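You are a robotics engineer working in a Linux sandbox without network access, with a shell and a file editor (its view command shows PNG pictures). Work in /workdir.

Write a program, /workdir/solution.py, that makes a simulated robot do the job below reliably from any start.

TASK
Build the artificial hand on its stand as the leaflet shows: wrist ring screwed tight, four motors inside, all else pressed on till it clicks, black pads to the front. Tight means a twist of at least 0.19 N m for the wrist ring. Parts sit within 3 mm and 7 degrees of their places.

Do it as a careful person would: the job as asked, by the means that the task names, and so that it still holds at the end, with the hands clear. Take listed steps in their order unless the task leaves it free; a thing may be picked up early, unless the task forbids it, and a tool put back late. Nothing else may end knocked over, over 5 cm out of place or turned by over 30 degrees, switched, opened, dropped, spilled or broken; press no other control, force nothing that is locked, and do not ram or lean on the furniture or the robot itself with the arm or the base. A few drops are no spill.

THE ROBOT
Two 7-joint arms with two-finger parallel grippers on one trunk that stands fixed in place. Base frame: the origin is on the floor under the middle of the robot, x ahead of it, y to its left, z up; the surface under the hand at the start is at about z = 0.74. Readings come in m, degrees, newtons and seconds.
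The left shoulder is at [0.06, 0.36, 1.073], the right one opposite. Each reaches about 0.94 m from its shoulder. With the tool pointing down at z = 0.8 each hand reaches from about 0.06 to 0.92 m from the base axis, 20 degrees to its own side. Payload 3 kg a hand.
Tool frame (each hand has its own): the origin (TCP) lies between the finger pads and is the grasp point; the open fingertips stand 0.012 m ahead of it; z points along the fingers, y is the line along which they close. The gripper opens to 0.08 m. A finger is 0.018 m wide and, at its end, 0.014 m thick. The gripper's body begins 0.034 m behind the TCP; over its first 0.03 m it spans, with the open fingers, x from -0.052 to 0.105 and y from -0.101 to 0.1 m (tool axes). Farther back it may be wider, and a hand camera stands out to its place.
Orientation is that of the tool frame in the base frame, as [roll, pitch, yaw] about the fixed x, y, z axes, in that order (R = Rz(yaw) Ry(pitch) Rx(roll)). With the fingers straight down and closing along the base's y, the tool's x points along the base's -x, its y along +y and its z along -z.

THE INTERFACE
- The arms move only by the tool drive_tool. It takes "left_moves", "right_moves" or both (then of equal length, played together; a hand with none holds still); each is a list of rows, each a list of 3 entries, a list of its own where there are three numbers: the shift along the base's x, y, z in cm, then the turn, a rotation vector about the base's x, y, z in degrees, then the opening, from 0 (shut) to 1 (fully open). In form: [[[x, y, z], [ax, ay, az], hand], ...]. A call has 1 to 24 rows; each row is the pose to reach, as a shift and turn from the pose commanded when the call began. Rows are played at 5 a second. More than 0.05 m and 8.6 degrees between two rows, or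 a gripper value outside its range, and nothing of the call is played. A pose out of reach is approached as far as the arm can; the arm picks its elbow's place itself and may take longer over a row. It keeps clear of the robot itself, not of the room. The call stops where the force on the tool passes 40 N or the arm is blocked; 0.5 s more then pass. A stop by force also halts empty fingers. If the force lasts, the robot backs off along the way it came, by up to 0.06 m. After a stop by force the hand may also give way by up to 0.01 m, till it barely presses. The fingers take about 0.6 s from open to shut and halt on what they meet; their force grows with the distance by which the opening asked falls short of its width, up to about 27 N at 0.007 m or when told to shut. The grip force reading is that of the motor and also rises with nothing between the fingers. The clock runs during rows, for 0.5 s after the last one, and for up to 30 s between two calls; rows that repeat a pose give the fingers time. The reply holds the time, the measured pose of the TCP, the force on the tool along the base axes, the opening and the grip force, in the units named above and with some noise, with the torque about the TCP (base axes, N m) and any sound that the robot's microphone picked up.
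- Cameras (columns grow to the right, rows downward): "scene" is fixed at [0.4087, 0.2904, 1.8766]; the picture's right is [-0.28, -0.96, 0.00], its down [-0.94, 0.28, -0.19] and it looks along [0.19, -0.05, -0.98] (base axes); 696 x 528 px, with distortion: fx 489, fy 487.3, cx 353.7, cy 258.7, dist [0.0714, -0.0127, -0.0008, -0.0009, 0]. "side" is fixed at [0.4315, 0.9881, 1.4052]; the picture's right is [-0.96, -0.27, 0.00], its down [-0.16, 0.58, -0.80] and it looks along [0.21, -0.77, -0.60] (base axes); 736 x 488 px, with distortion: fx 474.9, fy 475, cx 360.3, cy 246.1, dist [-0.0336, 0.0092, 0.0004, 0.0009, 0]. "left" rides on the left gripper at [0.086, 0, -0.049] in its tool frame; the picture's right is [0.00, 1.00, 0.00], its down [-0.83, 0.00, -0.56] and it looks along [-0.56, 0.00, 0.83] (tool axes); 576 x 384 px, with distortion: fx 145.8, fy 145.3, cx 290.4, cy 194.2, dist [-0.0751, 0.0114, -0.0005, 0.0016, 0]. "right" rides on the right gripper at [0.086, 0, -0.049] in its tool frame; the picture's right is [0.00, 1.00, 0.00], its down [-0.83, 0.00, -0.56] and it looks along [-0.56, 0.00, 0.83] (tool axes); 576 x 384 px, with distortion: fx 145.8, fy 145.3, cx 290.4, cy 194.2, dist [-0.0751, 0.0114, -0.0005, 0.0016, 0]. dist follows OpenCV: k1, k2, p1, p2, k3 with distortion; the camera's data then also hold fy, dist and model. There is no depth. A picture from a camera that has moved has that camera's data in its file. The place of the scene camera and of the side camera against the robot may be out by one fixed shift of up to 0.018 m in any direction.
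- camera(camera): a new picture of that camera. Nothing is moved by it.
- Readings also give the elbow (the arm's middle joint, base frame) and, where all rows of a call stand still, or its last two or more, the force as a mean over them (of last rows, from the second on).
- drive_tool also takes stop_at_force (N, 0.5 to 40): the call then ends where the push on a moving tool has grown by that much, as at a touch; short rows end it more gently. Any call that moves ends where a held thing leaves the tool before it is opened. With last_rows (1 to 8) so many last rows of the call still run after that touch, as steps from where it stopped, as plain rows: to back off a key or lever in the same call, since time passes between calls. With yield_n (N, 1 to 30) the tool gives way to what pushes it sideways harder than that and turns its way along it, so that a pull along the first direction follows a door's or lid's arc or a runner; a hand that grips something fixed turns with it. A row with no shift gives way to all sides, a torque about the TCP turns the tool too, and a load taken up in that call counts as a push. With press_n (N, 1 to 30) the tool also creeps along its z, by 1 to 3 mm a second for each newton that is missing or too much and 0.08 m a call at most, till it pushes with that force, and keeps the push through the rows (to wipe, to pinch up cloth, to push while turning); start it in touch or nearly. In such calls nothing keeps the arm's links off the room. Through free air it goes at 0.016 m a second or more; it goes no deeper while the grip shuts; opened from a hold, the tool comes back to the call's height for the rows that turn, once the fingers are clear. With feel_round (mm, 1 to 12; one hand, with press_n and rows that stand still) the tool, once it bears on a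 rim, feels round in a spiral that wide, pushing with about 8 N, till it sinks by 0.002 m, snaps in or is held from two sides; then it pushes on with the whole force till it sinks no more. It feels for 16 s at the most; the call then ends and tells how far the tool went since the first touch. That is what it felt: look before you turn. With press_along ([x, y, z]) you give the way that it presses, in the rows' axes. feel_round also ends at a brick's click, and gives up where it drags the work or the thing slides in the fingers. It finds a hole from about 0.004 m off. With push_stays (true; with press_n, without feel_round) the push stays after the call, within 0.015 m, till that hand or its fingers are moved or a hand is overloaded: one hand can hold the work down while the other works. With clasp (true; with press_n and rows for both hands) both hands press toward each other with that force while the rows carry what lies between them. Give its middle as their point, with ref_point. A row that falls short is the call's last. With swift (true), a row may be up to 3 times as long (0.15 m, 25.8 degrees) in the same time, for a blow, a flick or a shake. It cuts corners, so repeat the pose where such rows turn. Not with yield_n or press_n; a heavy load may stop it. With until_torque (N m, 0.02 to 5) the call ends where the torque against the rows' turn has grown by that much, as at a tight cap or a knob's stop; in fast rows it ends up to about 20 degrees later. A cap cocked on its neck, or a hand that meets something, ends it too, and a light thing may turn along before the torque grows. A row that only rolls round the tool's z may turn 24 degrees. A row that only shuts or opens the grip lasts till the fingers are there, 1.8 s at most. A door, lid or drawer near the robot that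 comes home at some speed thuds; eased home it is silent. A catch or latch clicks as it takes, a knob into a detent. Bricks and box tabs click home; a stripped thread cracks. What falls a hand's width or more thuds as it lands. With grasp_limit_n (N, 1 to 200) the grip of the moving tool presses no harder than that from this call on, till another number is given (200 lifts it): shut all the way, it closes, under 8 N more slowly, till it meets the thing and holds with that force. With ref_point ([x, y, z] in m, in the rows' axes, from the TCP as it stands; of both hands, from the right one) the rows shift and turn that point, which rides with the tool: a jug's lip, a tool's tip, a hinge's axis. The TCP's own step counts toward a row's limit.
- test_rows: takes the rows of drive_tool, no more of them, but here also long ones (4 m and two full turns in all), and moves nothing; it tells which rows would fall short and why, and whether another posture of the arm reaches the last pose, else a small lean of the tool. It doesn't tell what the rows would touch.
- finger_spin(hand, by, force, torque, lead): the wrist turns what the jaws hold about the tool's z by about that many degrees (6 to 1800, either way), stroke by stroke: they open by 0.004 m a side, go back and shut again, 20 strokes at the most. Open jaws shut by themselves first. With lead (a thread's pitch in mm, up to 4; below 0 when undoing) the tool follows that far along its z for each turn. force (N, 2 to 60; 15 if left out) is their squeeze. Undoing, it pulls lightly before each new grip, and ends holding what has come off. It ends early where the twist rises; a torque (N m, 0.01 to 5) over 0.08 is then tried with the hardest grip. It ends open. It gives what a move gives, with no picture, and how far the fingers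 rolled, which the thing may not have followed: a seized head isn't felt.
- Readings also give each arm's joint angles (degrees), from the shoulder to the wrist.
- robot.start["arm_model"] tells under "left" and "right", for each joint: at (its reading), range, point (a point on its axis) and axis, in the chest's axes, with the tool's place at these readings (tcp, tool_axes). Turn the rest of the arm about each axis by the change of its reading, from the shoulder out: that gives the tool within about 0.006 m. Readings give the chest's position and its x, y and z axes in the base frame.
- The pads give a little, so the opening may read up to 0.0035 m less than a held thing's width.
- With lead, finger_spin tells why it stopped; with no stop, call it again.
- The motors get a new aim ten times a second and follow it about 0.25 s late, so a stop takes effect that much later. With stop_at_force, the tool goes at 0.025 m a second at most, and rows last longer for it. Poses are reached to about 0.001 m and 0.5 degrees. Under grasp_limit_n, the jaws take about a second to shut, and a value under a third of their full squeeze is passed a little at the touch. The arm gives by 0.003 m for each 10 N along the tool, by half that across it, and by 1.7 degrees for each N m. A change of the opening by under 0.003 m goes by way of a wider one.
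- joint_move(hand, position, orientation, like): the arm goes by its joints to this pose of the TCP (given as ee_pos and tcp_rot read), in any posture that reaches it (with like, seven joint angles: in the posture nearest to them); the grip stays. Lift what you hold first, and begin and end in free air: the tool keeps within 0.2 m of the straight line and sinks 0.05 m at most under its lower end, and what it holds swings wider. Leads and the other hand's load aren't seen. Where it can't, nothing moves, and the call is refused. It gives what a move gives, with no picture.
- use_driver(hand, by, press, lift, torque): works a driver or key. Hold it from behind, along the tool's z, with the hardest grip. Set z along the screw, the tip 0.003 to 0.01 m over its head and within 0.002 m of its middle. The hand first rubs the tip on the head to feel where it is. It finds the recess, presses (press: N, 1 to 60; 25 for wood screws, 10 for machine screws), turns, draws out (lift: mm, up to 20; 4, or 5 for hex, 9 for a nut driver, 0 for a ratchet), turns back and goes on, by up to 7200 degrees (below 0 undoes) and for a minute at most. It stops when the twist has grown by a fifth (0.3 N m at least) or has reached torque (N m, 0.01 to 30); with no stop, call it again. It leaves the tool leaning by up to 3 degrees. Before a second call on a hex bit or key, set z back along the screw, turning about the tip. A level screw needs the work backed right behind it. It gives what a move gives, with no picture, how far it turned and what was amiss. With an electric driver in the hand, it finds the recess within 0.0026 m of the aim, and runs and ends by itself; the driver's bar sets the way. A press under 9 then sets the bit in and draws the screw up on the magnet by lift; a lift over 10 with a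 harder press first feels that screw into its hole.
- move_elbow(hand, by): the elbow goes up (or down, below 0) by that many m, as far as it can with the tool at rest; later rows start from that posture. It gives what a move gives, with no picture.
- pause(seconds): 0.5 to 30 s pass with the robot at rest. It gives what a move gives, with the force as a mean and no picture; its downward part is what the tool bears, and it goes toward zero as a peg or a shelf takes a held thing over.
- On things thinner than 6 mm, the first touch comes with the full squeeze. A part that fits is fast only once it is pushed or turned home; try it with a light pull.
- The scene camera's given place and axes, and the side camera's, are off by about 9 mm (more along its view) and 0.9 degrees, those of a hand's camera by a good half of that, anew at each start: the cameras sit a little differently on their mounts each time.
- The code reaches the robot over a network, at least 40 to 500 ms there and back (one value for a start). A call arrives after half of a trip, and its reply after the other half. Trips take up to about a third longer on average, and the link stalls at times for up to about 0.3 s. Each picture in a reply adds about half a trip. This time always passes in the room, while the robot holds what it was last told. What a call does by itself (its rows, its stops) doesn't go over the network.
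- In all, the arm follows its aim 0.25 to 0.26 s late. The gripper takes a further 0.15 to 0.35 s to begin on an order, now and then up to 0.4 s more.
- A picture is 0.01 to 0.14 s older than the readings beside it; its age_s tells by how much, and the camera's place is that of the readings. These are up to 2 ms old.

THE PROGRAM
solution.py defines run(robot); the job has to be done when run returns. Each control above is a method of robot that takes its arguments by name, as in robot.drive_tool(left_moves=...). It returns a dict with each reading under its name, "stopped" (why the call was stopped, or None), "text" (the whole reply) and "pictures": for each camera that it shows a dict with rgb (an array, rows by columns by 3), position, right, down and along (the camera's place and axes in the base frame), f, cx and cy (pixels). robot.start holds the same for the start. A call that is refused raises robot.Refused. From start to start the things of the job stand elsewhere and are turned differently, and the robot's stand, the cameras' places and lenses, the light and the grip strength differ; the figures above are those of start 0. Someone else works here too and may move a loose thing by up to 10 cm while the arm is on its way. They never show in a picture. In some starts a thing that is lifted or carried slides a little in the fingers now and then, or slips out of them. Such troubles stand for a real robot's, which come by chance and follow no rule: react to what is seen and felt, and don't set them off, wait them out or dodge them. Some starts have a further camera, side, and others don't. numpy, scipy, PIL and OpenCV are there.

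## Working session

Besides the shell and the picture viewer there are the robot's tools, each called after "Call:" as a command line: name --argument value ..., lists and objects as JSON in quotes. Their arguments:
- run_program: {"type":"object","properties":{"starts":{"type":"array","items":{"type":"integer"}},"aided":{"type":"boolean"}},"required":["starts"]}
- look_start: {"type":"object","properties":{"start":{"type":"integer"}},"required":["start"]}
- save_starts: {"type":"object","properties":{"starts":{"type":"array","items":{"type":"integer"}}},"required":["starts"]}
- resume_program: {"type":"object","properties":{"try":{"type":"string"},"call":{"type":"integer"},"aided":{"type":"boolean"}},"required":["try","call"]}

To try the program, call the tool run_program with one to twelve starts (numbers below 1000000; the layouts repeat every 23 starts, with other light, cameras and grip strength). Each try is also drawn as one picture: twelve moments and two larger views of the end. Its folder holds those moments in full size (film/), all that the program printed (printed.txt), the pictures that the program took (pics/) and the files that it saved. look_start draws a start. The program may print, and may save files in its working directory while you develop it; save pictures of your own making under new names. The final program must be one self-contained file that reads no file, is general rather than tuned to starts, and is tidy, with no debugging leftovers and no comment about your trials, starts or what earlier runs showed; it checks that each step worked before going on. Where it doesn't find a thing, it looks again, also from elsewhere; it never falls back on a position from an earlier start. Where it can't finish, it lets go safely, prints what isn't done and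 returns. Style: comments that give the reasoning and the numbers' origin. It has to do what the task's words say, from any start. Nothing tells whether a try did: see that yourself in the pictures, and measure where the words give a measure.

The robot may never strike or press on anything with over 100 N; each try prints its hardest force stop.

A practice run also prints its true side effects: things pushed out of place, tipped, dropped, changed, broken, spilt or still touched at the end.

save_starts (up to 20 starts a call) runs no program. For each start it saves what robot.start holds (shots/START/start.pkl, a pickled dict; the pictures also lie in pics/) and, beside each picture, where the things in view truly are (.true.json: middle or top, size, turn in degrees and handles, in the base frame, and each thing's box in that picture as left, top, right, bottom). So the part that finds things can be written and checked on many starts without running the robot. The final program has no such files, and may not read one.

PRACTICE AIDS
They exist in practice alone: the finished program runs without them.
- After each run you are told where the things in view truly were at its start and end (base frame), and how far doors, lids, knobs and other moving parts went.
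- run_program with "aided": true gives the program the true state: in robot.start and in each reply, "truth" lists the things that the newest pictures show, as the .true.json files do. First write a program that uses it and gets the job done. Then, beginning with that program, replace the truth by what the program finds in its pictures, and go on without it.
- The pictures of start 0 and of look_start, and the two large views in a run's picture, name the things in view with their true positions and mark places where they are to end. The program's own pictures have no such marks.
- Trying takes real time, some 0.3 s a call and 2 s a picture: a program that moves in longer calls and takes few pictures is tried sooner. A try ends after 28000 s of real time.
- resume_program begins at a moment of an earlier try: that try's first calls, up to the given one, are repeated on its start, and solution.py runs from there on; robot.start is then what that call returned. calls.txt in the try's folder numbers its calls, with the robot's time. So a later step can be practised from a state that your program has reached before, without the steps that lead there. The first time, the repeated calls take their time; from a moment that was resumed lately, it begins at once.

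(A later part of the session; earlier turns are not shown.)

```bash
cd /workdir; wc -l src/*.py dev/*.py; cat src/00_head.py src/10_geometry.py src/20_arm.py
```

```text
    16 src/00_head.py
   107 src/10_geometry.py
   144 src/20_arm.py
   182 src/30_shapes.py
   267 src/40_views.py
   149 src/45_kinds.py
   305 src/50_finding.py
   137 src/55_scene.py
   237 src/60_planning.py
   421 src/70_job.py
     7 dev/build.py
    54 dev/cal.py
    47 dev/data.py
    29 dev/det.py
    75 dev/ex.py
    20 dev/fitall.py
    31 dev/fitshape.py
   132 dev/geo.py
    47 dev/kin.py
    84 dev/lib.py
     8 dev/load.py
    29 dev/models.py
    16 dev/rec.py
    27 dev/sheet.py
    16 dev/show.py
  1983 dev/sol.py
    21 dev/survey.py
    10 dev/t.py
     6 dev/t2.py
  4607 total
"""Builds the artificial hand on its stand, in the order of the leaflet.

Lengths are in metres and angles in degrees, but shapes are written in millimetres.
"""
import functools
import itertools

import cv2
import numpy as np
from scipy import ndimage
from scipy.optimize import least_squares
from scipy.spatial import ConvexHull
from scipy.spatial.transform import Rotation

TABLE = 0.74  # height of the table top, from the robot's description
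MM = 1e-3
# ------------------------------------------------------------------------------------------
# Frames. A pose is a 4 x 4 matrix; most helpers also take stacks of them.
# ------------------------------------------------------------------------------------------

def rotation(vector):
    """Rotation matrices of rotation vectors given in radians."""
    vector = np.array(vector, float)
    return Rotation.from_rotvec(vector.reshape(-1, 3)).as_matrix().reshape(vector.shape + (3,))


def rotation_vector(matrix):
    matrix = np.array(matrix, float)
    return Rotation.from_matrix(matrix.reshape(-1, 3, 3)).as_rotvec().reshape(matrix.shape[:-1])


def frame(turn=np.eye(3), place=(0, 0, 0)):
    turn, place = np.asarray(turn, float), np.asarray(place, float)
    pose = np.zeros(np.broadcast_shapes(turn.shape[:-2], place.shape[:-1]) + (4, 4))
    pose[..., :3, :3], pose[..., :3, 3], pose[..., 3, 3] = turn, place, 1
    return pose


def about(axis, degrees):
    """Pose that turns about the axis 'x', 'y' or 'z'."""
    return frame(rotation(np.radians(degrees)[..., None] * np.eye(3)['xyz'.index(axis)]))


def shift(x, y, z):
    return frame(place=(x, y, z))


def offset(x, y, z):
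    """Pose that shifts by millimetres."""
    return shift(x * MM, y * MM, z * MM)


def nudge(step):
    """Pose of a small step: a shift and a rotation vector."""
    return frame(rotation(step[3:]), step[:3])


def inverse(pose):
    return np.linalg.inv(pose)


def carry(pose, points):
    """Points given in a frame, seen from outside it."""
    return points @ np.swapaxes(pose[..., :3, :3], -1, -2) + pose[..., None, :3, 3]


def unit(vectors):
    return vectors / np.maximum(np.linalg.norm(vectors, axis=-1, keepdims=True), 1e-12)


def square_up(matrix):
    """The rotation nearest to a matrix of rounded axes."""
    u, _, vt = np.linalg.svd(matrix)
    return u @ vt


def wrap(degrees):
    return (degrees + 180) % 360 - 180


def angle_between(a, b):
    return np.degrees(np.linalg.norm(rotation_vector(np.swapaxes(a, -1, -2)[..., :3, :3] @ b[..., :3, :3]), axis=-1))


def distance(a, b):
    return np.linalg.norm(a[..., :3, 3] - b[..., :3, 3], axis=-1)


def raised(pose, height):
    return shift(0, 0, height) @ pose


DOWN = about('y', 180)  # fingers straight down, closing along the base's y


def tool_pose(place, heading, tilt=0):
    """Tool pointing down; its camera looks towards `heading`, and `tilt` leans the fingers that way."""
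    return shift(*place) @ about('z', heading) @ about('y', -tilt) @ DOWN


def lean_and_heading(pose):
    """Splits a tool's orientation into its lean from straight down (a rotation vector) and its heading."""
    z = pose[..., :3, 2]
    axis = np.stack([z[..., 1], -z[..., 0], 0 * z[..., 0]], -1)
    lean = unit(axis) * np.arccos(np.clip(-z[..., 2:], -1, 1))
    upright = rotation(-lean) @ pose[..., :3, :3]
    return lean, np.degrees(np.arctan2(-upright[..., 1, 0], -upright[..., 0, 0]))


def blend(a, b, turn=None, step=0.04, count=1):
    """Tool poses from a (left out) to b, near enough to each other to be rows of a move.

    The heading changes by `turn`, which may be the long way round; else by the least amount.
    """
    (lean_a, heading_a), (lean_b, heading_b) = lean_and_heading(a), lean_and_heading(b)
    if turn is None:
        turn = wrap(heading_b - heading_a)
    angle = np.hypot(turn, np.degrees(np.linalg.norm(lean_b - lean_a)))
    count = max(count, int(np.ceil(max(distance(a, b) / step, angle / 7.5))))  # rows may turn 8.6 degrees
    t = np.arange(1, count + 1)[:, None] / count
    poses = frame(rotation(lean_a + t * (lean_b - lean_a))) @ about('z', heading_a + t[:, 0] * turn) @ DOWN
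    poses[:, :3, 3] = a[:3, 3] + t * (b - a)[:3, 3]
    return poses
# ------------------------------------------------------------------------------------------
# The arms
# ------------------------------------------------------------------------------------------

WIDEST = 0.08  # opening of the gripper


class Trouble(Exception):
    """A step didn't go as meant. The job looks again and tries once more."""


class Link:
    """Passes calls to the robot and keeps the newest readings, and what was heard."""

    def __init__(self, robot):
        self.robot = robot
        self.readings = robot.start
        self.sounds = ''

    def call(self, name, **arguments):
        try:
            reply = getattr(self.robot, name)(**arguments)
        except self.robot.Refused as refusal:
            raise Trouble(f'{name} was refused: {refusal}')
        if 'left_ee_pos' in reply:
            self.readings = reply
        self.sounds += str(reply.get('heard', ''))
        return reply


class Arm:
    """One arm: its readings, its kinematics and its moves."""

    def __init__(self, link, side):
        self.link, self.side = link, side
        start = link.robot.start
        model = start['arm_model'][side]
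        chest = frame(square_up(np.array(start['chest axes']).T), start['chest position'])
        self.zero = np.radians(model['at'])
        self.limits = np.radians(model['range'])
        self.points = carry(chest, np.array(model['point']))
        self.axes = unit(np.array(model['axis']) @ chest[:3, :3].T)
        self.tool = chest @ frame(square_up(np.array(model['tool_axes']).T), model['tcp'])
        self.shoulder = self.points[0]
        self.opening = WIDEST  # what the fingers were last told

    def read(self, name):
        return self.link.readings[f'{self.side}_{name}']

    @property
    def pose(self):
        return frame(Rotation.from_euler('xyz', self.read('tcp_rot'), degrees=True).as_matrix(), self.read('ee_pos'))

    @property
    def joints(self):
        return np.radians(self.read('joint angles'))

    @property
    def width(self):
        return self.read('width')

    @property
    def push(self):
        """The force with which the hand bears down."""
        return self.link.readings.get(f'{self.side}_mean force', self.read('ft_force'))[2]

    def chain(self, joints):
        """For each row of joint angles: the tool's pose, and a point and the axis of every joint."""
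        pose, points, axes = frame(place=np.zeros((len(joints), 3))), [], []
        for i in range(7):
            points.append(carry(pose, self.points[i:i + 1])[:, 0])
            axes.append(pose[:, :3, :3] @ self.axes[i])
            turn = rotation((joints[:, i] - self.zero[i])[:, None] * self.axes[i])
            pose = pose @ frame(turn, self.points[i] - turn @ self.points[i])
        return pose @ self.tool, np.stack(points, 1), np.stack(axes, 1)

    def stretch(self, goals):
        """Distance from the shoulder to the wrist, which is 0.719 m with the elbow at its stop.

        By the arm model the wrist lies 0.207 m behind the TCP and 0.088 m off the tool's axis.
        """
        span = goals[..., :3, 3] - 0.207 * goals[..., :3, 2] - self.shoulder
        along = (span * goals[..., :3, 2]).sum(-1)
        return np.hypot(along, np.sqrt(np.maximum((span ** 2).sum(-1) - along ** 2, 0)) - 0.088)

    def solve(self, goals):
        """Joint angles for tool poses, with the elbow up, and which of the poses they reach."""
        def bearing(poses):
            span = poses[..., :3, 3] - 0.2 * poses[..., :3, 2] - self.shoulder
            return np.arctan2(span[..., 1], span[..., 0])

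        def twist(poses):
            return np.radians(lean_and_heading(poses)[1]) - bearing(poses)

        joints = np.tile(self.zero, (len(goals), 1))
        joints[:, 0] += np.sign(self.axes[0, 2]) * (bearing(goals) - bearing(self.tool))
        joints[:, [2, 4]] = 0
        roll = self.zero[6] + np.sign(self.axes[6, 2]) * (twist(goals) - twist(self.tool))
        middle = self.limits[6].mean()
        joints[:, 6] = middle + np.radians(wrap(np.degrees(roll - middle)))
        free = np.array([1, 1, 0, 1, 1, 1, 1])  # the third joint would swing the elbow aside
        margin = np.radians([5, 3, 5, 5, 10, 10, 12])  # the arm's own choice of posture differs a little
        for _ in range(25):
            pose, points, axes = self.chain(joints)
            turn = rotation_vector(goals[:, :3, :3] @ np.swapaxes(pose[:, :3, :3], 1, 2))
            error = np.concatenate([(goals - pose)[:, :3, 3], 0.3 * turn], 1)
            rates = np.concatenate([np.cross(axes, pose[:, None, :3, 3] - points), 0.3 * axes], 2) * free[:, None]
            step = (rates @ np.linalg.solve(np.swapaxes(rates, 1, 2) @ rates + 1e-4 * np.eye(6), error[..., None]))[..., 0]
            step /= np.maximum(1, np.abs(step).max(1, keepdims=True) / 0.35)
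            joints = np.clip(joints + step, self.limits[:, 0] + margin, self.limits[:, 1] - margin)
        return joints, np.linalg.norm(error, axis=1) < 1 * MM

    def turn_to(self, goal):
        """The change of heading that leads to a pose without winding the last joint past its stop."""
        turn = wrap(lean_and_heading(goal)[1] - lean_and_heading(self.pose)[1])
        roll = np.sign(self.axes[6, 2]) * np.degrees(self.solve(goal[None])[0][0, 6] - self.joints[6])
        return turn + 360 * round((roll - turn) / 360)

    def rows(self, poses):
        """Rows counted from the measured pose, which takes out the arm's steady error of about 1 mm."""
        now = self.pose
        turns = np.degrees(rotation_vector(poses[:, :3, :3] @ now[:3, :3].T))
        return [[(100 * (pose - now)[:3, 3]).tolist(), turn.tolist(), self.opening / WIDEST]
                for pose, turn in zip(poses, turns)]

    def play(self, poses, settle=0, **options):
        """Goes through the poses and rests `settle` rows at the last. Returns the last reply."""
        poses = np.concatenate([poses] + [poses[-1:]] * settle)
        for part in np.array_split(poses, -(-len(poses) // 22)):  # 22 rows turn less than 180 degrees
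            reply = self.link.call('drive_tool', **{f'{self.side}_moves': self.rows(part)}, **options)
            if reply['stopped'] or any('out of reach' in key for key in reply):
                break
        return reply

    def go(self, goal, step=0.04, settle=0, **options):
        return self.play(blend(self.pose, goal, step=step), settle, **options)

    def stay(self, count=1, **options):
        rows = [[[0, 0, 0], [0, 0, 0], self.opening / WIDEST]] * count
        return self.link.call('drive_tool', **{f'{self.side}_moves': rows}, **options)

    def set_fingers(self, opening):
        self.opening = min(opening, WIDEST)
        return self.stay()
```

```bash
cd /workdir; cat src/30_shapes.py src/45_kinds.py
```

```text
# ------------------------------------------------------------------------------------------
# Shapes. A thing is a set of convex pieces, each of one material.
# ------------------------------------------------------------------------------------------

def rect(z, half_x, half_y, radius=0, x=0, y=0):
    """Corners of a level rectangle, rounded by `radius`."""
    arc = np.radians([0, 45, 90]) if radius else [0]
    return [(x + a * (half_x - radius + radius * np.cos(t)), y + b * (half_y - radius + radius * np.sin(t)), z)
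            for a in (-1, 1) for b in (-1, 1) for t in arc]


def block(z0, z1, half_x, half_y, radius=0, x=0, y=0):
    return rect(z0, half_x, half_y, radius, x, y) + rect(z1, half_x, half_y, radius, x, y)


def circle(z, radius, x=0, sides=20):
    radius *= 1 + (np.pi / sides) ** 2 / 3  # so that the polygon is as wide as the circle on average
    return [(x + radius * np.cos(t), radius * np.sin(t), z) for t in np.arange(sides) * 2 * np.pi / sides]


def rod(z0, z1, radius, x=0, sides=20):
    return circle(z0, radius, x, sides) + circle(z1, radius, x, sides)


def peg(z0, z1, x=0, y=0, half_x=3.3, half_y=4.4):
    return 'steel', block(z0, z1 - 0.8, half_x, half_y, 0, x, y) + rect(z1, half_x - 0.8, half_y - 0.8, 0, x, y)


class Shape:
    """Convex pieces, given as (material, corners in mm)."""

    def __init__(self, pieces):
        self.materials = np.array([material for material, _ in pieces] + ['none'])
        self.pieces = [np.array(corners, float) * MM for _, corners in pieces]
        self.hulls = [ConvexHull(corners) for corners in self.pieces]
        self.first_plane, planes, edges, edge_planes, edge_piece = [], [], [], [], []
        for k, hull in enumerate(self.hulls):
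            rounded = np.round(hull.equations * [1e3, 1e3, 1e3, 1e5])
            _, kept, face = np.unique(rounded, axis=0, return_index=True, return_inverse=True)
            face = face.ravel() + len(planes)
            for f, (triangle, neighbours) in enumerate(zip(hull.simplices, hull.neighbors)):
                for corner, other in enumerate(neighbours):
                    if other > f and face[f] != face[other]:
                        edges.append(hull.points[np.delete(triangle, corner)])
                        edge_planes.append((face[f], face[other]))
                        edge_piece.append(k)
            self.first_plane.append(len(planes))
            planes.extend(hull.equations[kept])
        self.planes, self.edges = np.array(planes), np.array(edges)
        self.edge_planes, self.edge_piece = np.array(edge_planes), np.array(edge_piece)
        self.corners = np.vstack(self.pieces)
        self.middle = (self.corners.min(0) + self.corners.max(0)) / 2
        self.radius = np.linalg.norm(self.corners - self.middle, axis=1).max()

    def cast(self, origin, rays):
        """The piece that each ray meets first (-1: none), and after how many of its lengths."""
        rate = (rays @ self.planes[:, :3].T).astype(np.float32)
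        rate[rate == 0] = 1e-12
        t = -(self.planes[:, :3] @ origin + self.planes[:, 3]).astype(np.float32) / rate
        enter = np.maximum.reduceat(np.where(rate < 0, t, -np.inf), self.first_plane, 1)
        leave = np.minimum.reduceat(np.where(rate > 0, t, np.inf), self.first_plane, 1)
        enter = np.where((enter < leave) & (enter > 0), enter, np.inf)
        t = enter.min(1)
        return np.where(np.isfinite(t), enter.argmin(1), -1), t

    def depth_inside(self, points):
        """How deep each point lies in the shape; below 0 outside."""
        return -np.maximum.reduceat(points @ self.planes[:, :3].T + self.planes[:, 3], self.first_plane, 1).min(1)

    def outline(self, eye, step):
        """Points, `step` apart, where one material ends as seen from `eye`.

        Also gives the outward direction at each, and the materials inside and outside.
        """
        facing = self.planes[:, :3] @ eye + self.planes[:, 3] > 0
        edge = np.flatnonzero(facing[self.edge_planes[:, 0]] != facing[self.edge_planes[:, 1]])
        a, b = self.edges[edge, 0], self.edges[edge, 1]
        across = np.cross(b - a, a - eye)
        length = np.linalg.norm(across, axis=1) / np.linalg.norm(a - eye, axis=1)
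        ends = np.cumsum(length)
        at = np.arange(step / 2, ends[-1], step)
        i = np.searchsorted(ends, at)
        points = b[i] - ((ends[i] - at) / length[i])[:, None] * (b - a)[i]
        outward, edge = unit(across[i]), edge[i]
        outward *= np.sign((outward * self.planes[self.edge_planes[edge], :3].sum(1)).sum(1))[:, None]
        inner, _ = self.cast(eye, points - 0.3 * MM * outward - eye)
        outer, t = self.cast(eye, points + 0.4 * MM * outward - eye)
        seen = (inner == self.edge_piece[edge]) & (self.materials[inner] != self.materials[outer])
        seen &= t > 1 - 4 * MM / np.linalg.norm(points - eye, axis=1)
        return points[seen], outward[seen], self.materials[inner[seen]], self.materials[outer[seen]]

    def wire(self, spacing):
        """Points along the edges, at most `spacing` apart."""
        points = np.vstack([np.linspace(a, b, 2 + int(np.linalg.norm(b - a) / spacing)) for a, b in self.edges])
        return points[np.unique(np.round(points / MM), axis=0, return_index=True)[1]]

    def skin(self, spacing):
        """Points spread evenly over the outside, one for each `spacing` squared: places, normals, materials."""
        triangles = np.vstack([hull.points[hull.simplices] for hull in self.hulls])
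        normals = np.vstack([hull.equations[:, :3] for hull in self.hulls])
        materials = np.repeat(self.materials[:-1], [len(hull.simplices) for hull in self.hulls])
        sides = triangles[:, 1:] - triangles[:, :1]
        ends = np.cumsum(np.linalg.norm(np.cross(sides[:, 0], sides[:, 1]), axis=1) / 2)
        i = np.searchsorted(ends, np.arange(spacing ** 2 / 2, ends[-1], spacing ** 2))
        weights = np.arange(len(i))[:, None] * [0.7548777, 0.5698403] % 1  # a sequence that fills a square evenly
        weights = np.where(weights.sum(1, keepdims=True) > 1, 1 - weights, weights)
        points = triangles[i, 0] + (weights[..., None] * sides[i]).sum(1)
        outside = self.depth_inside(points + 0.02 * MM * normals[i]) < 0
        return points[outside], normals[i][outside], materials[i][outside]


# The sizes were measured by fitting these outlines to close pictures of each part. A part's own
# frame has its origin under the foot, z up and the black pad towards -y; the thumb is on the +x side.
PITCH = 21  # between the fingers, and between the motors
ROW = (np.arange(4) - 1.5) * PITCH
KNUCKLES = (19.8, 23.8, 26.8, 23.8)  # tops of the bar's four blocks

LABEL = ('black', block(11, 12.3, 21.5, 5.5, y=-44.2))  # the word FRONT on the stand's plate
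STAND = Shape([
    ('steel', rod(0, 11, 59.5, sides=40) + circle(12, 58.5, sides=40)),
    ('steel', rod(12, 36, 19)), ('steel', rod(36, 51, 14.2)), peg(51, 74, half_x=9, half_y=6), LABEL])
RING = Shape([('blue', rod(0, 20, 22, sides=24)), ('any', rod(-0.05, 20.05, 15, sides=24))])
PALM = Shape([
    ('white', rect(0, 24.6, 13.9, 4) + rect(33.7, 42.8, 16, 4) + rect(69, 43.6, 15.4, 4)
     + rect(72.4, 43.4, 14.6, 4) + rect(74.8, 41, 12.2, 2)),
    ('black', rect(17.4, 18, 3, y=-15.2) + rect(37.4, 32, 3, y=-15.2) + rect(65.3, 33.7, 3, y=-15.2)),
    ('dark', block(33, 55, 19.7, 11.15, y=24.15)), ('black', block(54, 55.05, 16.9, 7, y=25.5)),  # battery pocket
    ('white', block(25.3, 31, 19.55, 12, 3, 49.55, -3.1) + rect(32.5, 18, 10.5, 2, 49.55, -3.1)
     + rect(5, 2, 10, 0, 29, -3.1)), peg(32.5, 42.4, 58.4, -3.1)]  # the thumb's ledge
    + [('black', rod(73.8, 74.85, 6.2, x, 12)) for x in ROW])
MOTOR = Shape([('mirror', rod(0, 22.5, 6, sides=16)), ('gold', rod(22.5, 33, 6, sides=16) + circle(34, 5, sides=16))])
BAR = Shape([
    ('dark', rect(0, 41.8, 12.8, 1.5) + block(2.1, 16.5, 43.9, 14.9, 3) + rect(18.6, 41.8, 12.8, 1.5)),
    ('black', block(3.1, 15, 38.8, 2.35, y=-15.25))]
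    + [('dark', block(17.6, top, 9.2, 10, x=x)) for x, top in zip(ROW, KNUCKLES)]
    + [peg(top, top + 9.9, x) for x, top in zip(ROW, KNUCKLES)])
BATTERY = Shape([('orange', block(0, 45, 16, 6.2)), ('black', block(22, 37, 13, 6.4))])
THUMB_LINK = Shape([
    ('yellow', rect(0, 8.8, 8.8, 1.5) + block(1.5, 11, 10.3, 10.3, 2.5)),
    ('yellow', rect(11, 10.3, 10.3, 2.5) + rect(32, 10.2, 10.3, 2.5, 11) + rect(33.5, 8.7, 8.8, 1.5, 11)),
    peg(33.5, 43.8, 12), ('black', rect(13.9, 7.1, 1.5, 0, 1.3, -9.9) + rect(27.6, 7.1, 1.5, 0, 9.4, -9.9))])
THUMB_TIP = Shape([
    ('yellow', block(0, 7.8, 10.1, 10.1, 2)),
    ('yellow', rect(7.8, 10.1, 10.1, 2) + rect(23.9, 10.1, 10, 2, y=-0.8) + rect(33.5, 10, 8, 2, y=-5.6)
     + rect(35, 4.6, 4.6, 2, y=-7.7)),
    ('black', rect(14.1, 7, 1.5, y=-10.6) + rect(33.1, 7, 1.5, y=-12.8))])
LINK = Shape([
    ('white', rect(0, 7.5, 7.5, 1.5) + block(1.5, 37, 9, 9, 2.5) + rect(40, 7.5, 7.5, 1.5)),
    peg(40, 50), ('black', block(14, 34, 6, 1.8, y=-8.8))])
TIP = Shape([
    ('white', block(0, 10.7, 8.9, 8.7, 2)),
    ('white', rect(10.7, 8.9, 8.7, 2) + rect(28.3, 8.8, 8.9, 2, y=-2.2) + rect(40, 7.4, 7, 2, y=-6)
     + rect(44, 4.4, 3.9, 2, y=-7.9)),
    ('black', rect(14.6, 5.9, 1.5, y=-8.9) + rect(40.2, 5.9, 1.5, y=-12.9))])


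def finger_pieces(opening):
    """Both fingers in the tool frame: they reach 12 mm past the TCP and widen towards the gripper's body."""
    pieces = []
    for side in (-1, 1):
        inner = opening / MM / 2
        pieces += [('robot', block(-9, 12, 9, 7, y=side * (inner + 7))),
                   ('robot', rect(-9, 9.5, 7, y=side * (inner + 9)) + block(-34, -20, 10.5, 8, y=side * (inner + 20)))]
    return pieces


# The rest of the hand in the tool frame, measured with the other hand's camera.
HAND_PIECES = [
    ('robot', rect(-34, 19, 101, 10) + rect(-95, 31, 101, 15) + rect(-105, 31, 80, 15)),  # body
    ('robot', block(-82, -45, 11, 16, x=-41)),  # plug
    ('robot', rod(-175, -105, 46, sides=16)), ('robot', block(-160, -115, 25, 30, 10, y=-62))]  # wrist
CAMERA_PIECES = [('robot', rect(-48, 3, 14, x=94) + rect(-68, 18, 14, x=93) + rect(-84, 3, 14, x=90)),
                 ('robot', block(-100, -84, 3, 10, x=32) + block(-80, -64, 3, 10, x=80))]

FINGERS = Shape(finger_pieces(2 * MM)).wire(5 * MM)
BODY = np.vstack([Shape(HAND_PIECES[:2] + CAMERA_PIECES).wire(8 * MM), Shape(HAND_PIECES[2:]).wire(20 * MM),
                  [(x * MM, y * MM, -34 * MM) for x in (-2, 6, 14, 22) for y in range(-96, 97, 8)]])  # and its face


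def finger_points(openings):
    """Points of both fingers, for one opening or for many."""
    return FINGERS + (np.asarray(openings)[..., None, None] / 2 - MM) * np.sign(FINGERS * [0, 1, 0])
# ------------------------------------------------------------------------------------------
# The kinds of parts
# ------------------------------------------------------------------------------------------

def resting_poses(shape):
    """The ways in which a shape can rest on a level plane with its middle over the origin, upright first."""
    centre = shape.skin(3 * MM)[0].mean(0)
    faces = ConvexHull(shape.corners).equations
    heights = -(faces[:, :3] @ centre + faces[:, 3])
    downs = [np.array([0, 0, -1.])]
    for face, height in sorted(zip(faces, heights), key=lambda pair: pair[1]):
        # Steady is a face on which a tilt of 16 degrees to any side leaves the centre higher.
        tilts = rotation(np.radians(16) * unit(np.cross(face[:3], np.array(list(itertools.product((-1.1, 0, 1), repeat=3))))))
        steady = ((shape.corners - centre) @ (tilts @ face[:3]).T).max(0).min() > height - 1e-5
        if steady and max(face[:3] @ down for down in downs) < np.cos(np.radians(25)):
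            downs.append(face[:3])
    poses = []
    for down in downs:
        axis = np.cross(down, [0, 0, -1]) + [1e-9, 0, 0]
        pose = frame(rotation(unit(axis) * np.arccos(np.clip(-down[2], -1, 1)))) @ shift(*-shape.middle)
        poses.append(raised(pose, -carry(pose, shape.corners)[:, 2].min()))
    return np.array(poses)


class Grips:
    """The ways to hold a part: tool poses in its frame, the widths between the pads, and what each costs.

    A hold gives a point between two opposite faces, how the closing line lies, and the width in mm.
    The hand may come from any side round that line, and take the point more or less deep.
    """

    def __init__(self, shape, holds):
        pad = np.array([(x, 0, z) for x in range(-8, 9, 2) for z in np.arange(-8.5, 12, 2)]) * MM
        approaches = np.array([about('y', angle) @ about('z', flip) @ DOWN @ offset(0, 0, -depth)
                               for angle in range(0, 360, 10) for flip in (0, 180) for depth in range(0, 16, 3)])
        skin, rows = np.vstack([shape.skin(shape.radius / 9)[0], shape.corners]), []
        for centre, closing, width in holds:
            hand = Shape(finger_pieces((width + 2) * MM) + [('robot', block(-90, -31, 22, 101, x=10))])
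            for pose in offset(*centre) @ closing @ approaches:
                sides = [shape.depth_inside(carry(pose, pad + [0, side * (width / 2 - 1.5) * MM, 0])) > 0 for side in (-1, 1)]
                contact = (sides[0] & sides[1]).mean()
                points = carry(inverse(pose), skin)
                if contact > 0.08 and hand.depth_inside(points).max() < 0:
                    passed = points[(np.abs(points[:, 0]) < 11 * MM) & (points[:, 2] < 13 * MM), 1]
                    rows.append((pose, width * MM, max(width * MM, 2 * np.abs(passed).max()), 0.3 / contact))
        self.poses, self.widths, self.spans, self.costs = map(np.array, zip(*rows))


STEEPEST = 60  # the tool's lean from straight down, beyond which the wrist comes near the table


class Kind:
    """`twins` are the turns that leave a part looking, and fitting, the same."""

    def __init__(self, name, shape, holds=(), count=1, twins=np.eye(4)[None], rests=None):
        self.name, self.shape, self.holds, self.count, self.twins = name, shape, holds, count, twins
        self.rests = resting_poses(shape) if rests is None else rests
        self.spacing = np.clip(shape.radius / 7, 2.5 * MM, 7 * MM)
        self.skin = shape.skin(self.spacing)
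        self.colour = shape.materials[1 if shape.materials[0] == 'mirror' else 0]

    def grips(self):
        return Grips(self.shape, self.holds)

    def landings(self):
        """The poses in which the part may be set down, the best first, and how many more turns each needs to stand.

        Where the hand can't tip it all the way, it is let go leaning, and drops onto its foot.
        """
        leans = np.array([12, -12, 24, -24])
        poses = np.concatenate([self.rests, about('x', leans) @ self.rests[0], about('y', leans) @ self.rests[0]])
        poses[:, 2, 3] -= carry(poses, self.shape.corners)[..., 2].min(1)
        turns = np.r_[0, np.full(len(self.rests) - 1, 9), np.tile(np.abs(leans) / 30, 2)]
        tools = poses[:, None] @ self.grips.poses
        usable = (tools[..., 2, :3] @ np.vstack([finger_points(0.05), BODY]).T).min(-1) + tools[..., 2, 3] > 3 * MM
        usable &= tools[..., 2, 2] < -np.cos(np.radians(STEEPEST + 1))
        linked = (usable[:, None] & usable).any(-1)
        for _ in self.rests:
            turns = np.minimum(turns, np.where(linked, turns + 1, 9).min(1))
        return [(poses[k], turns[k]) for k in np.argsort(turns, kind='stable')]


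def round_rests(shape):
    """A round part stands, lies or stands on its head."""
    poses = about('x', np.array([0, 90, 180])) @ shift(*-shape.middle)
    return np.array([raised(pose, -carry(pose, shape.corners)[:, 2].min()) for pose in poses])


ANY_TURN = about('z', np.arange(0, 360, 15))
FRONT, SIDES, ENDS = np.eye(4), about('z', 90), about('x', 90)  # closing along the part's y, x or z
KINDS = {kind.name: kind for kind in (
    Kind('stand', STAND, rests=np.eye(4)[None]),
    Kind('palm', PALM, [((x, -1.4, 60), FRONT, 33.6) for x in (-25, 0, 25)]
         + [((0, 26, 44), SIDES, 39.4), ((0, 0, 37.4), ENDS, 74.8)]),
    Kind('knuckle bar', BAR, [((x, -1.35, 9.5), FRONT, 32.5) for x in (-21, 0, 21)]),
    Kind('wrist ring', RING, [((0, 0, 9.5), SIDES, 44)], twins=ANY_TURN, rests=round_rests(RING)[:2]),
    Kind('battery', BATTERY, [((0, 0, z), SIDES, 32) for z in (22, 38)] + [((0, 0, 32), FRONT, 12.8)],
         twins=about('z', np.array([0, 180]))),
    Kind('thumb link', THUMB_LINK, [((5, -0.55, 20), FRONT, 21.7), ((9, -0.55, 27), FRONT, 21.7),
                                    ((12, 0, 39), FRONT, 8.8), ((5.5, 0, 21.5), about('y', 27.6) @ SIDES, 18.2)]),
    Kind('thumb tip', THUMB_TIP, [((0, -2, 21), about('x', 5), 22.4), ((0, -0.5, 19), SIDES, 20.2)]),
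    Kind('motor', MOTOR, [((0, 0, z), SIDES, 12) for z in (10, 30)], 4, ANY_TURN, round_rests(MOTOR)),
    Kind('finger link', LINK, [((0, -0.8, 27), FRONT, 19.6), ((0, 0, 27), SIDES, 18)], 4),
    Kind('fingertip', TIP, [((0, -2.4, 25), about('x', 9), 19), ((0, -1.5, 24), SIDES, 17.7)], 4))}


class Thing:
    """A part, or the stand. `views` are the pictures that show it where it is now."""

    def __init__(self, kind, pose, views=()):
        self.kind, self.shape, self.pose, self.views = kind, kind.shape, pose, list(views)
        self.built = False
        self.doubtful = False
        self.cleared = None  # the pose in which it was found to be out of the building's way
        self.failures = []  # arms and tool poses with which fetching it went wrong

    @property
    def middle(self):
        return carry(self.pose, self.shape.middle[None])[0]

    @property
    def foot(self):
        return carry(self.pose, self.shape.corners)[:, 2].min()

    @property
    def top(self):
        return carry(self.pose, self.shape.corners)[:, 2].max()


class Step:
    """A part's place in the palm's frame, and how far it goes in or on, both in mm."""

    def __init__(self, name, place, depth):
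        self.kind, self.place, self.depth = KINDS[name], offset(*place), depth * MM


PALM_ON_STAND = offset(0, 0, 56)  # on the post, 36 mm high, and the tight ring


def leaflet_steps(row):
    """The leaflet's order. It leaves the order within four like parts free; `row` gives that."""
    return ([Step('wrist ring', (0, 0, -20), 38), Step('palm', (0, 0, 0), 18)]
            + [Step('motor', (ROW[k], 0, 53), 22) for k in row]
            + [Step('knuckle bar', (0, 0, 75), 12), Step('battery', (0, 26, 37.5), 18),
               Step('thumb link', (58.4, -3.1, 32.5), 10), Step('thumb tip', (70.4, -3.1, 66), 10)]
            + [Step('finger link', (ROW[k], 0, 75 + KNUCKLES[k]), 10) for k in row]
            + [Step('fingertip', (ROW[k], 0, 115 + KNUCKLES[k]), 10) for k in row])
```

```bash
cd /workdir; cat src/60_planning.py
```

```text
# ------------------------------------------------------------------------------------------
# Planning. Everything is treated as solid down to the table, so that where the hand fits, it
# can also come and go straight from above.
# ------------------------------------------------------------------------------------------

# Margins in mm round the fingers and round the rest of the hand, and what it costs to have no more.
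GRADES = ((1, 1, 5), (2, 2, 2), (4, 4, 0.7), (4, 12, 0))
FULL_STRETCH = 0.716


class Room:
    """The heights of all that the hand must keep clear of."""

    def __init__(self, floor, things):
        self.maps = [height_map(floor, things)]

    def widened(self, margin):
        """The map with everything wider by `margin` mm; squares and crosses by turns come close to a disc."""
        while len(self.maps) <= margin:
            kernel = cv2.getStructuringElement((cv2.MORPH_CROSS, cv2.MORPH_RECT)[len(self.maps) % 2], (3, 3))
            self.maps.append(cv2.dilate(self.maps[-1], kernel))
        return self.maps[margin]

    def coarse(self):
        return cv2.dilate(self.widened(12)[::8, ::8].copy(), cv2.getStructuringElement(cv2.MORPH_ELLIPSE, (13, 13)))

    def lift(self, tools, points, margin):
        """By how much each tool pose is too low for points that ride with it."""
        points = carry(tools.astype(np.float32), points.astype(np.float32))
        return (look_up(self.widened(margin), points) - points[..., 2]).max(-1)

    def forearm_lift(self, arm, joints):
        """The same for the forearm and the wrist, which are about 60 mm in radius."""
        _, points, axes = arm.chain(joints)
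        spine = points[:, 3, None] + np.linspace(0.3, 1, 7)[:, None] * (points[:, 5] - points[:, 3])[:, None]
        spine = np.concatenate([spine, points[:, 6, None], points[:, 5, None] + [[-0.04], [0.04]] * axes[:, 5, None]], 1)
        return (look_up(self.coarse, spine) + 0.06 - spine[..., 2]).max(1)

    def rate(self, tools, widths, spans):
        """The cost of gripping or letting go at each tool pose (endless: no room), and how wide to open."""
        costs, openings, alive = np.full(len(tools), np.inf), np.zeros(len(tools)), np.arange(len(tools))
        for fingers, body, cost in GRADES:
            # Fingers that lean sideways need more room to come down past the part.
            opening = np.minimum(spans + 2 * (fingers + 2) * MM + 0.05 * np.abs(tools[:, 2, 1]), WIDEST)
            for gap in (opening, widths):
                alive = alive[self.lift(tools[alive], finger_points(gap[alive]), fingers) < -2 * MM]
            alive = alive[self.lift(tools[alive], BODY, body) < -(2 + body / 2) * MM]
            costs[alive], openings[alive] = cost, opening[alive]
        return costs, openings

    def reach_costs(self, arm, tools):
        """The cost for an arm to work at each tool pose; it must also be able to rise from there."""
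        costs = np.full(len(tools), np.inf)
        stretch = np.maximum(arm.stretch(tools), arm.stretch(raised(tools, 0.045)) - 2 * MM)
        near = np.flatnonzero(stretch < FULL_STRETCH)
        if len(near):
            joints, reached = arm.solve(tools[near])
            reached &= self.forearm_lift(arm, joints) < 0
            roll = (joints[:, 6] - arm.limits[6].mean()) / np.ptp(arm.limits[6]) * 2
            cost = (np.maximum(stretch[near] - 0.69, 0) / 0.02) ** 2 + 0.3 * roll ** 2 + 2 * roll ** 12
            costs[near[reached]] = cost[reached]
        return costs

    def route(self, arm, goal, load=None):
        """Tool poses that lead to a goal over everything. `load` are points of the part in the hand.

        A part is carried low and over the table, so that it comes to no harm if it slips out.
        """
        start, turn, routes = arm.pose, arm.turn_to(goal), []
        points = np.vstack([BODY, finger_points(arm.width), finger_points(max(arm.opening, arm.width))]
                           + ([] if load is None else [load]))
        for bow in (0, 0.07, 0.14, 0.21):  # towards the robot, round what is tall or far
            count = len(blend(start, goal, turn, count=int((distance(start, goal) + 2.5 * bow) / 0.035) + 1))
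            fine = np.concatenate([start[None], blend(start, goal, turn, count=4 * count)])
            nearest_x = min(start[0, 3], goal[0, 3], 0.4 if load is None else 0.58)
            fine[:, 0, 3] = np.maximum(fine[:, 0, 3] - bow * np.sin(np.linspace(0, np.pi, len(fine))), nearest_x)
            if load is not None:
                fine[:, 2, 3] = min(start[2, 3], goal[2, 3])
            elif distance(start, goal) > 0.06:  # over any loose part, also one that was moved unseen
                fine[:, 2, 3] = np.maximum(fine[:, 2, 3], TABLE + 0.095)
            needed = fine[:, 2, 3] + np.maximum(self.lift(fine, points, 12) + 10 * MM, 0)
            rows, heights = fine[::4], ndimage.maximum_filter1d(needed, 7)[::4]
            heights[[0, -1]] = np.maximum(heights[[0, -1]], [start[2, 3], goal[2, 3]])
            apart = np.abs(np.arange(count + 1) - np.arange(count + 1)[:, None])
            for _ in range(2):
                heights = np.minimum(np.maximum.accumulate(heights), np.maximum.accumulate(heights[::-1])[::-1])
                rows[:, 2, 3] = heights = (heights - 0.025 * apart).max(1)
                joints, reached = arm.solve(rows)
                heights = heights + np.maximum(self.forearm_lift(arm, joints), 0)
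            if reached[2:].all() or reached[-1] and (arm.stretch(rows) < FULL_STRETCH + 2 * MM).all() and bow > 0.2:
                routes.append((count + 200 * rows[:, 2, 3].max(), rows))
                if rows[:, 2, 3].max() < max(start[2, 3], goal[2, 3]) + 0.06:
                    break
        if not routes:
            raise Trouble(f'the {arm.side} arm has no way there')
        rows = min(routes, key=lambda route: route[0])[1]
        # The arm lags behind its aim and would cut the corners, so it is given a row's rest at both.
        up = [blend(start, rows[0], step=0.025), rows[:1]] if distance(start, rows[0]) > 4 * MM else []
        down = [rows[-1:], blend(rows[-1], goal, step=0.025)] if distance(rows[-1], goal) > 1 * MM else []
        return np.concatenate(up + [rows[1:]] + down)


class Move:
    """A part's way from where it is to a goal, in one hand."""

    def __init__(self, thing, arm, grip, twin, goal, openings, cost):
        self.thing, self.arm, self.grip, self.twin, self.goal, self.cost = thing, arm, grip, twin, goal, cost
        self.pick_opening, self.put_opening = openings
        grips = thing.kind.grips
        self.width, self.span = grips.widths[grip], grips.spans[grip]
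        self.held = inverse(grips.poses[grip])  # the part in the tool frame

    @property
    def pick(self):
        return self.thing.pose @ self.twin @ self.thing.kind.grips.poses[self.grip]

    @property
    def put(self):
        return self.goal @ inverse(self.held)


class Planner:
    def __init__(self, scene, arms):
        self.scene, self.arms = scene, arms
        self.working = None  # the arm that is out over the table

    def room(self, *left_out):
        return Room(self.scene.floor, [thing for thing in self.scene.things if thing not in left_out])

    def rate(self, room, kind, poses, wanted=True, steepest=STEEPEST):
        """Costs by arm, pose of the part and grip, and the openings that go with them."""
        tools = poses[:, None] @ kind.grips.poses
        lean = np.degrees(np.arccos(np.clip(-tools[..., 2, 2], -1, 1)))
        near = np.any([arm.stretch(tools) < FULL_STRETCH for arm in self.arms], 0)
        tried = np.nonzero((lean < steepest + 1) & near & wanted)
        space, openings = np.full(lean.shape, np.inf), np.zeros(lean.shape)
        space[tried], openings[tried] = room.rate(tools[tried], kind.grips.widths[tried[1]], kind.grips.spans[tried[1]])
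        free, costs = np.isfinite(space), np.full((len(self.arms),) + lean.shape, np.inf)
        for cost, arm in zip(costs, self.arms):
            cost[free] = space[free] + (lean[free] / 35) ** 2 + room.reach_costs(arm, tools[free])
        return costs, openings

    def picks(self, thing, room, wanted=True):
        """Costs of picking a thing up. What is like a failed attempt comes last."""
        poses = thing.pose @ thing.kind.twins
        costs, openings = self.rate(room, thing.kind, poses, wanted)
        for arm, tool in thing.failures:
            costs[self.arms.index(arm)] += 4 * (angle_between(poses[:, None] @ thing.kind.grips.poses, tool) < 25)
        return costs, openings

    def fits(self, kind, place, room):
        """Costs of putting a part into its place. The ring is spun about the tool's axis; else 30 degrees of lean press well."""
        return self.rate(room, kind, place @ kind.twins, steepest=0 if kind.name == 'wrist ring' else 30)

    def join(self, thing, picks, puts, goals):
        """The cheapest move out of ways to pick a thing up and ways to put it down; None if there is none."""
        change = np.array([0.5 * (arm is not self.working) for arm in self.arms])
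        totals = picks[0].min(1) + puts[0].min(1) + thing.kind.grips.costs + change[:, None]
        arm, grip = np.unravel_index(totals.argmin(), totals.shape)
        if np.isinf(totals[arm, grip]):
            return None
        twin, goal = picks[0][arm, :, grip].argmin(), puts[0][arm, :, grip].argmin()
        return Move(thing, self.arms[arm], grip, thing.kind.twins[twin], goals[goal],
                    (picks[1][twin, grip], puts[1][goal, grip]), totals[arm, grip])

    def direct(self, thing, place):
        room = self.room(thing)
        fits = self.fits(thing.kind, place, room)
        return self.join(thing, self.picks(thing, room, np.isfinite(fits[0]).any((0, 1))), fits, place @ thing.kind.twins)

    def spots(self, thing, room, place):
        """Free places for a part, well inside the table and clear of the growing hand; the handiest first."""
        cells = grid(10 * CELL, TABLE).reshape(-1, 3)
        space = look_up(room_around(room.widened(0)[::2, ::2] < TABLE + MM), cells) - thing.shape.radius / 1.3
        to_place = np.linalg.norm((cells - place[:3, 3])[:, :2], axis=1)
        costs = to_place + 0.3 * np.linalg.norm((cells - thing.middle)[:, :2], axis=1) + 4 * np.maximum(0.05 - space, 0)
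        costs[(space < 0.012) | (to_place < 0.13) | (look_up(room_around(self.scene.top), cells) < 0.05)] = np.inf
        costs[np.min([arm.stretch(frame(DOWN[:3, :3], cells)) for arm in self.arms], 0) > FULL_STRETCH] = np.inf
        while np.isfinite(costs.min()):
            spot = cells[costs.argmin()]
            costs[np.linalg.norm(cells - spot, axis=1) < 0.035] = np.inf
            yield spot

    def staging(self, thing, place, later, picks=None):
        """A move that sets a part down where it can go to its place from, or is at least nearer to standing.

        `later` are the things that will be in the way when its turn comes.
        """
        kind, room, then = thing.kind, self.room(thing), Room(self.scene.floor, later)
        picks = picks or self.picks(thing, room)
        fits, best = self.fits(kind, place, then)[0].min(1), None
        for rest, turns in kind.landings:
            # Of the grips that suit both the part as it is and this way of resting, the best few for each arm.
            tools = shift(*ORIGIN, TABLE) @ rest @ kind.grips.poses
            costs = picks[0].min(1) + kind.grips.costs + (np.degrees(np.arccos(-tools[:, 2, 2].clip(-1, 1))) / 35) ** 2
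            costs += room.rate(tools, kind.grips.widths, kind.grips.spans)[0]
            costs[:, tools[:, 2, 2] > -np.cos(np.radians(STEEPEST + 1))] = np.inf
            wanted = (np.isfinite(costs) & (costs <= np.sort(costs)[:, 11:12])).any(0)
            good = 0
            for spot in itertools.islice(self.spots(thing, room, place), 40 * wanted.any()):
                goals = shift(*spot) @ ANY_TURN @ rest
                puts = self.rate(room, kind, goals, wanted)
                if self.join(thing, picks, puts, goals) is None:
                    continue
                onward = np.full(len(goals), 20.0 + 10 * turns)
                if turns == 0:
                    costs = self.rate(then, kind, goals, np.isfinite(fits).any(0))[0] + (fits + kind.grips.costs)[:, None]
                    costs = costs.min((0, 2))
                    onward = np.minimum(onward, costs.min() if kind.twins is ANY_TURN else costs)
                move = self.join(thing, picks, (puts[0] + onward[:, None], puts[1]), goals)
                best = move if best is None or move.cost < best.cost - 0.3 else best
                good += turns > 0 or onward.min() < 20
                if good == 4:
                    break
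            if best:
                return best
        return None

    def viewpoints(self, point, count, back, height):
        """Arms and tool poses from which the hand cameras see a point from different sides.

        The camera is `back` from it and at least `height` above it.
        """
        room, headings, views = self.room(), np.repeat(np.arange(0, 360, 20), 2), []
        tools = np.array([tool_pose(point + [0, 0, height], heading, tilt) for heading, tilt in zip(headings, itertools.cycle((0, 20)))])
        tools[:, :3, 3] -= tools[:, :3, :3] @ [0.086, 0, -0.049] + back * about('z', headings)[:, :3, 0]  # the camera's place
        lifts = np.maximum(room.lift(tools, np.vstack([BODY, finger_points(WIDEST)]), 12) + 14 * MM, 0)
        tools[:, 2, 3] += lifts
        costs = np.array([room.reach_costs(arm, tools) + 25 * lifts + (arm is not self.working) for arm in self.arms])
        for _ in range(count):
            arm, k = np.unravel_index(costs.argmin(), costs.shape)
            if np.isfinite(costs[arm, k]):
                views.append((self.arms[arm] is not self.working, self.arms[arm].solve(tools[k:k + 1])[0][0, 6], self.arms[arm], tools[k]))
                costs += 8 * np.maximum(1 - np.abs(wrap(headings - headings[k])) * count / 360, 0)
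                costs[:, k] = np.inf
        return [view[2:] for view in sorted(views, key=lambda view: view[:2])]
```

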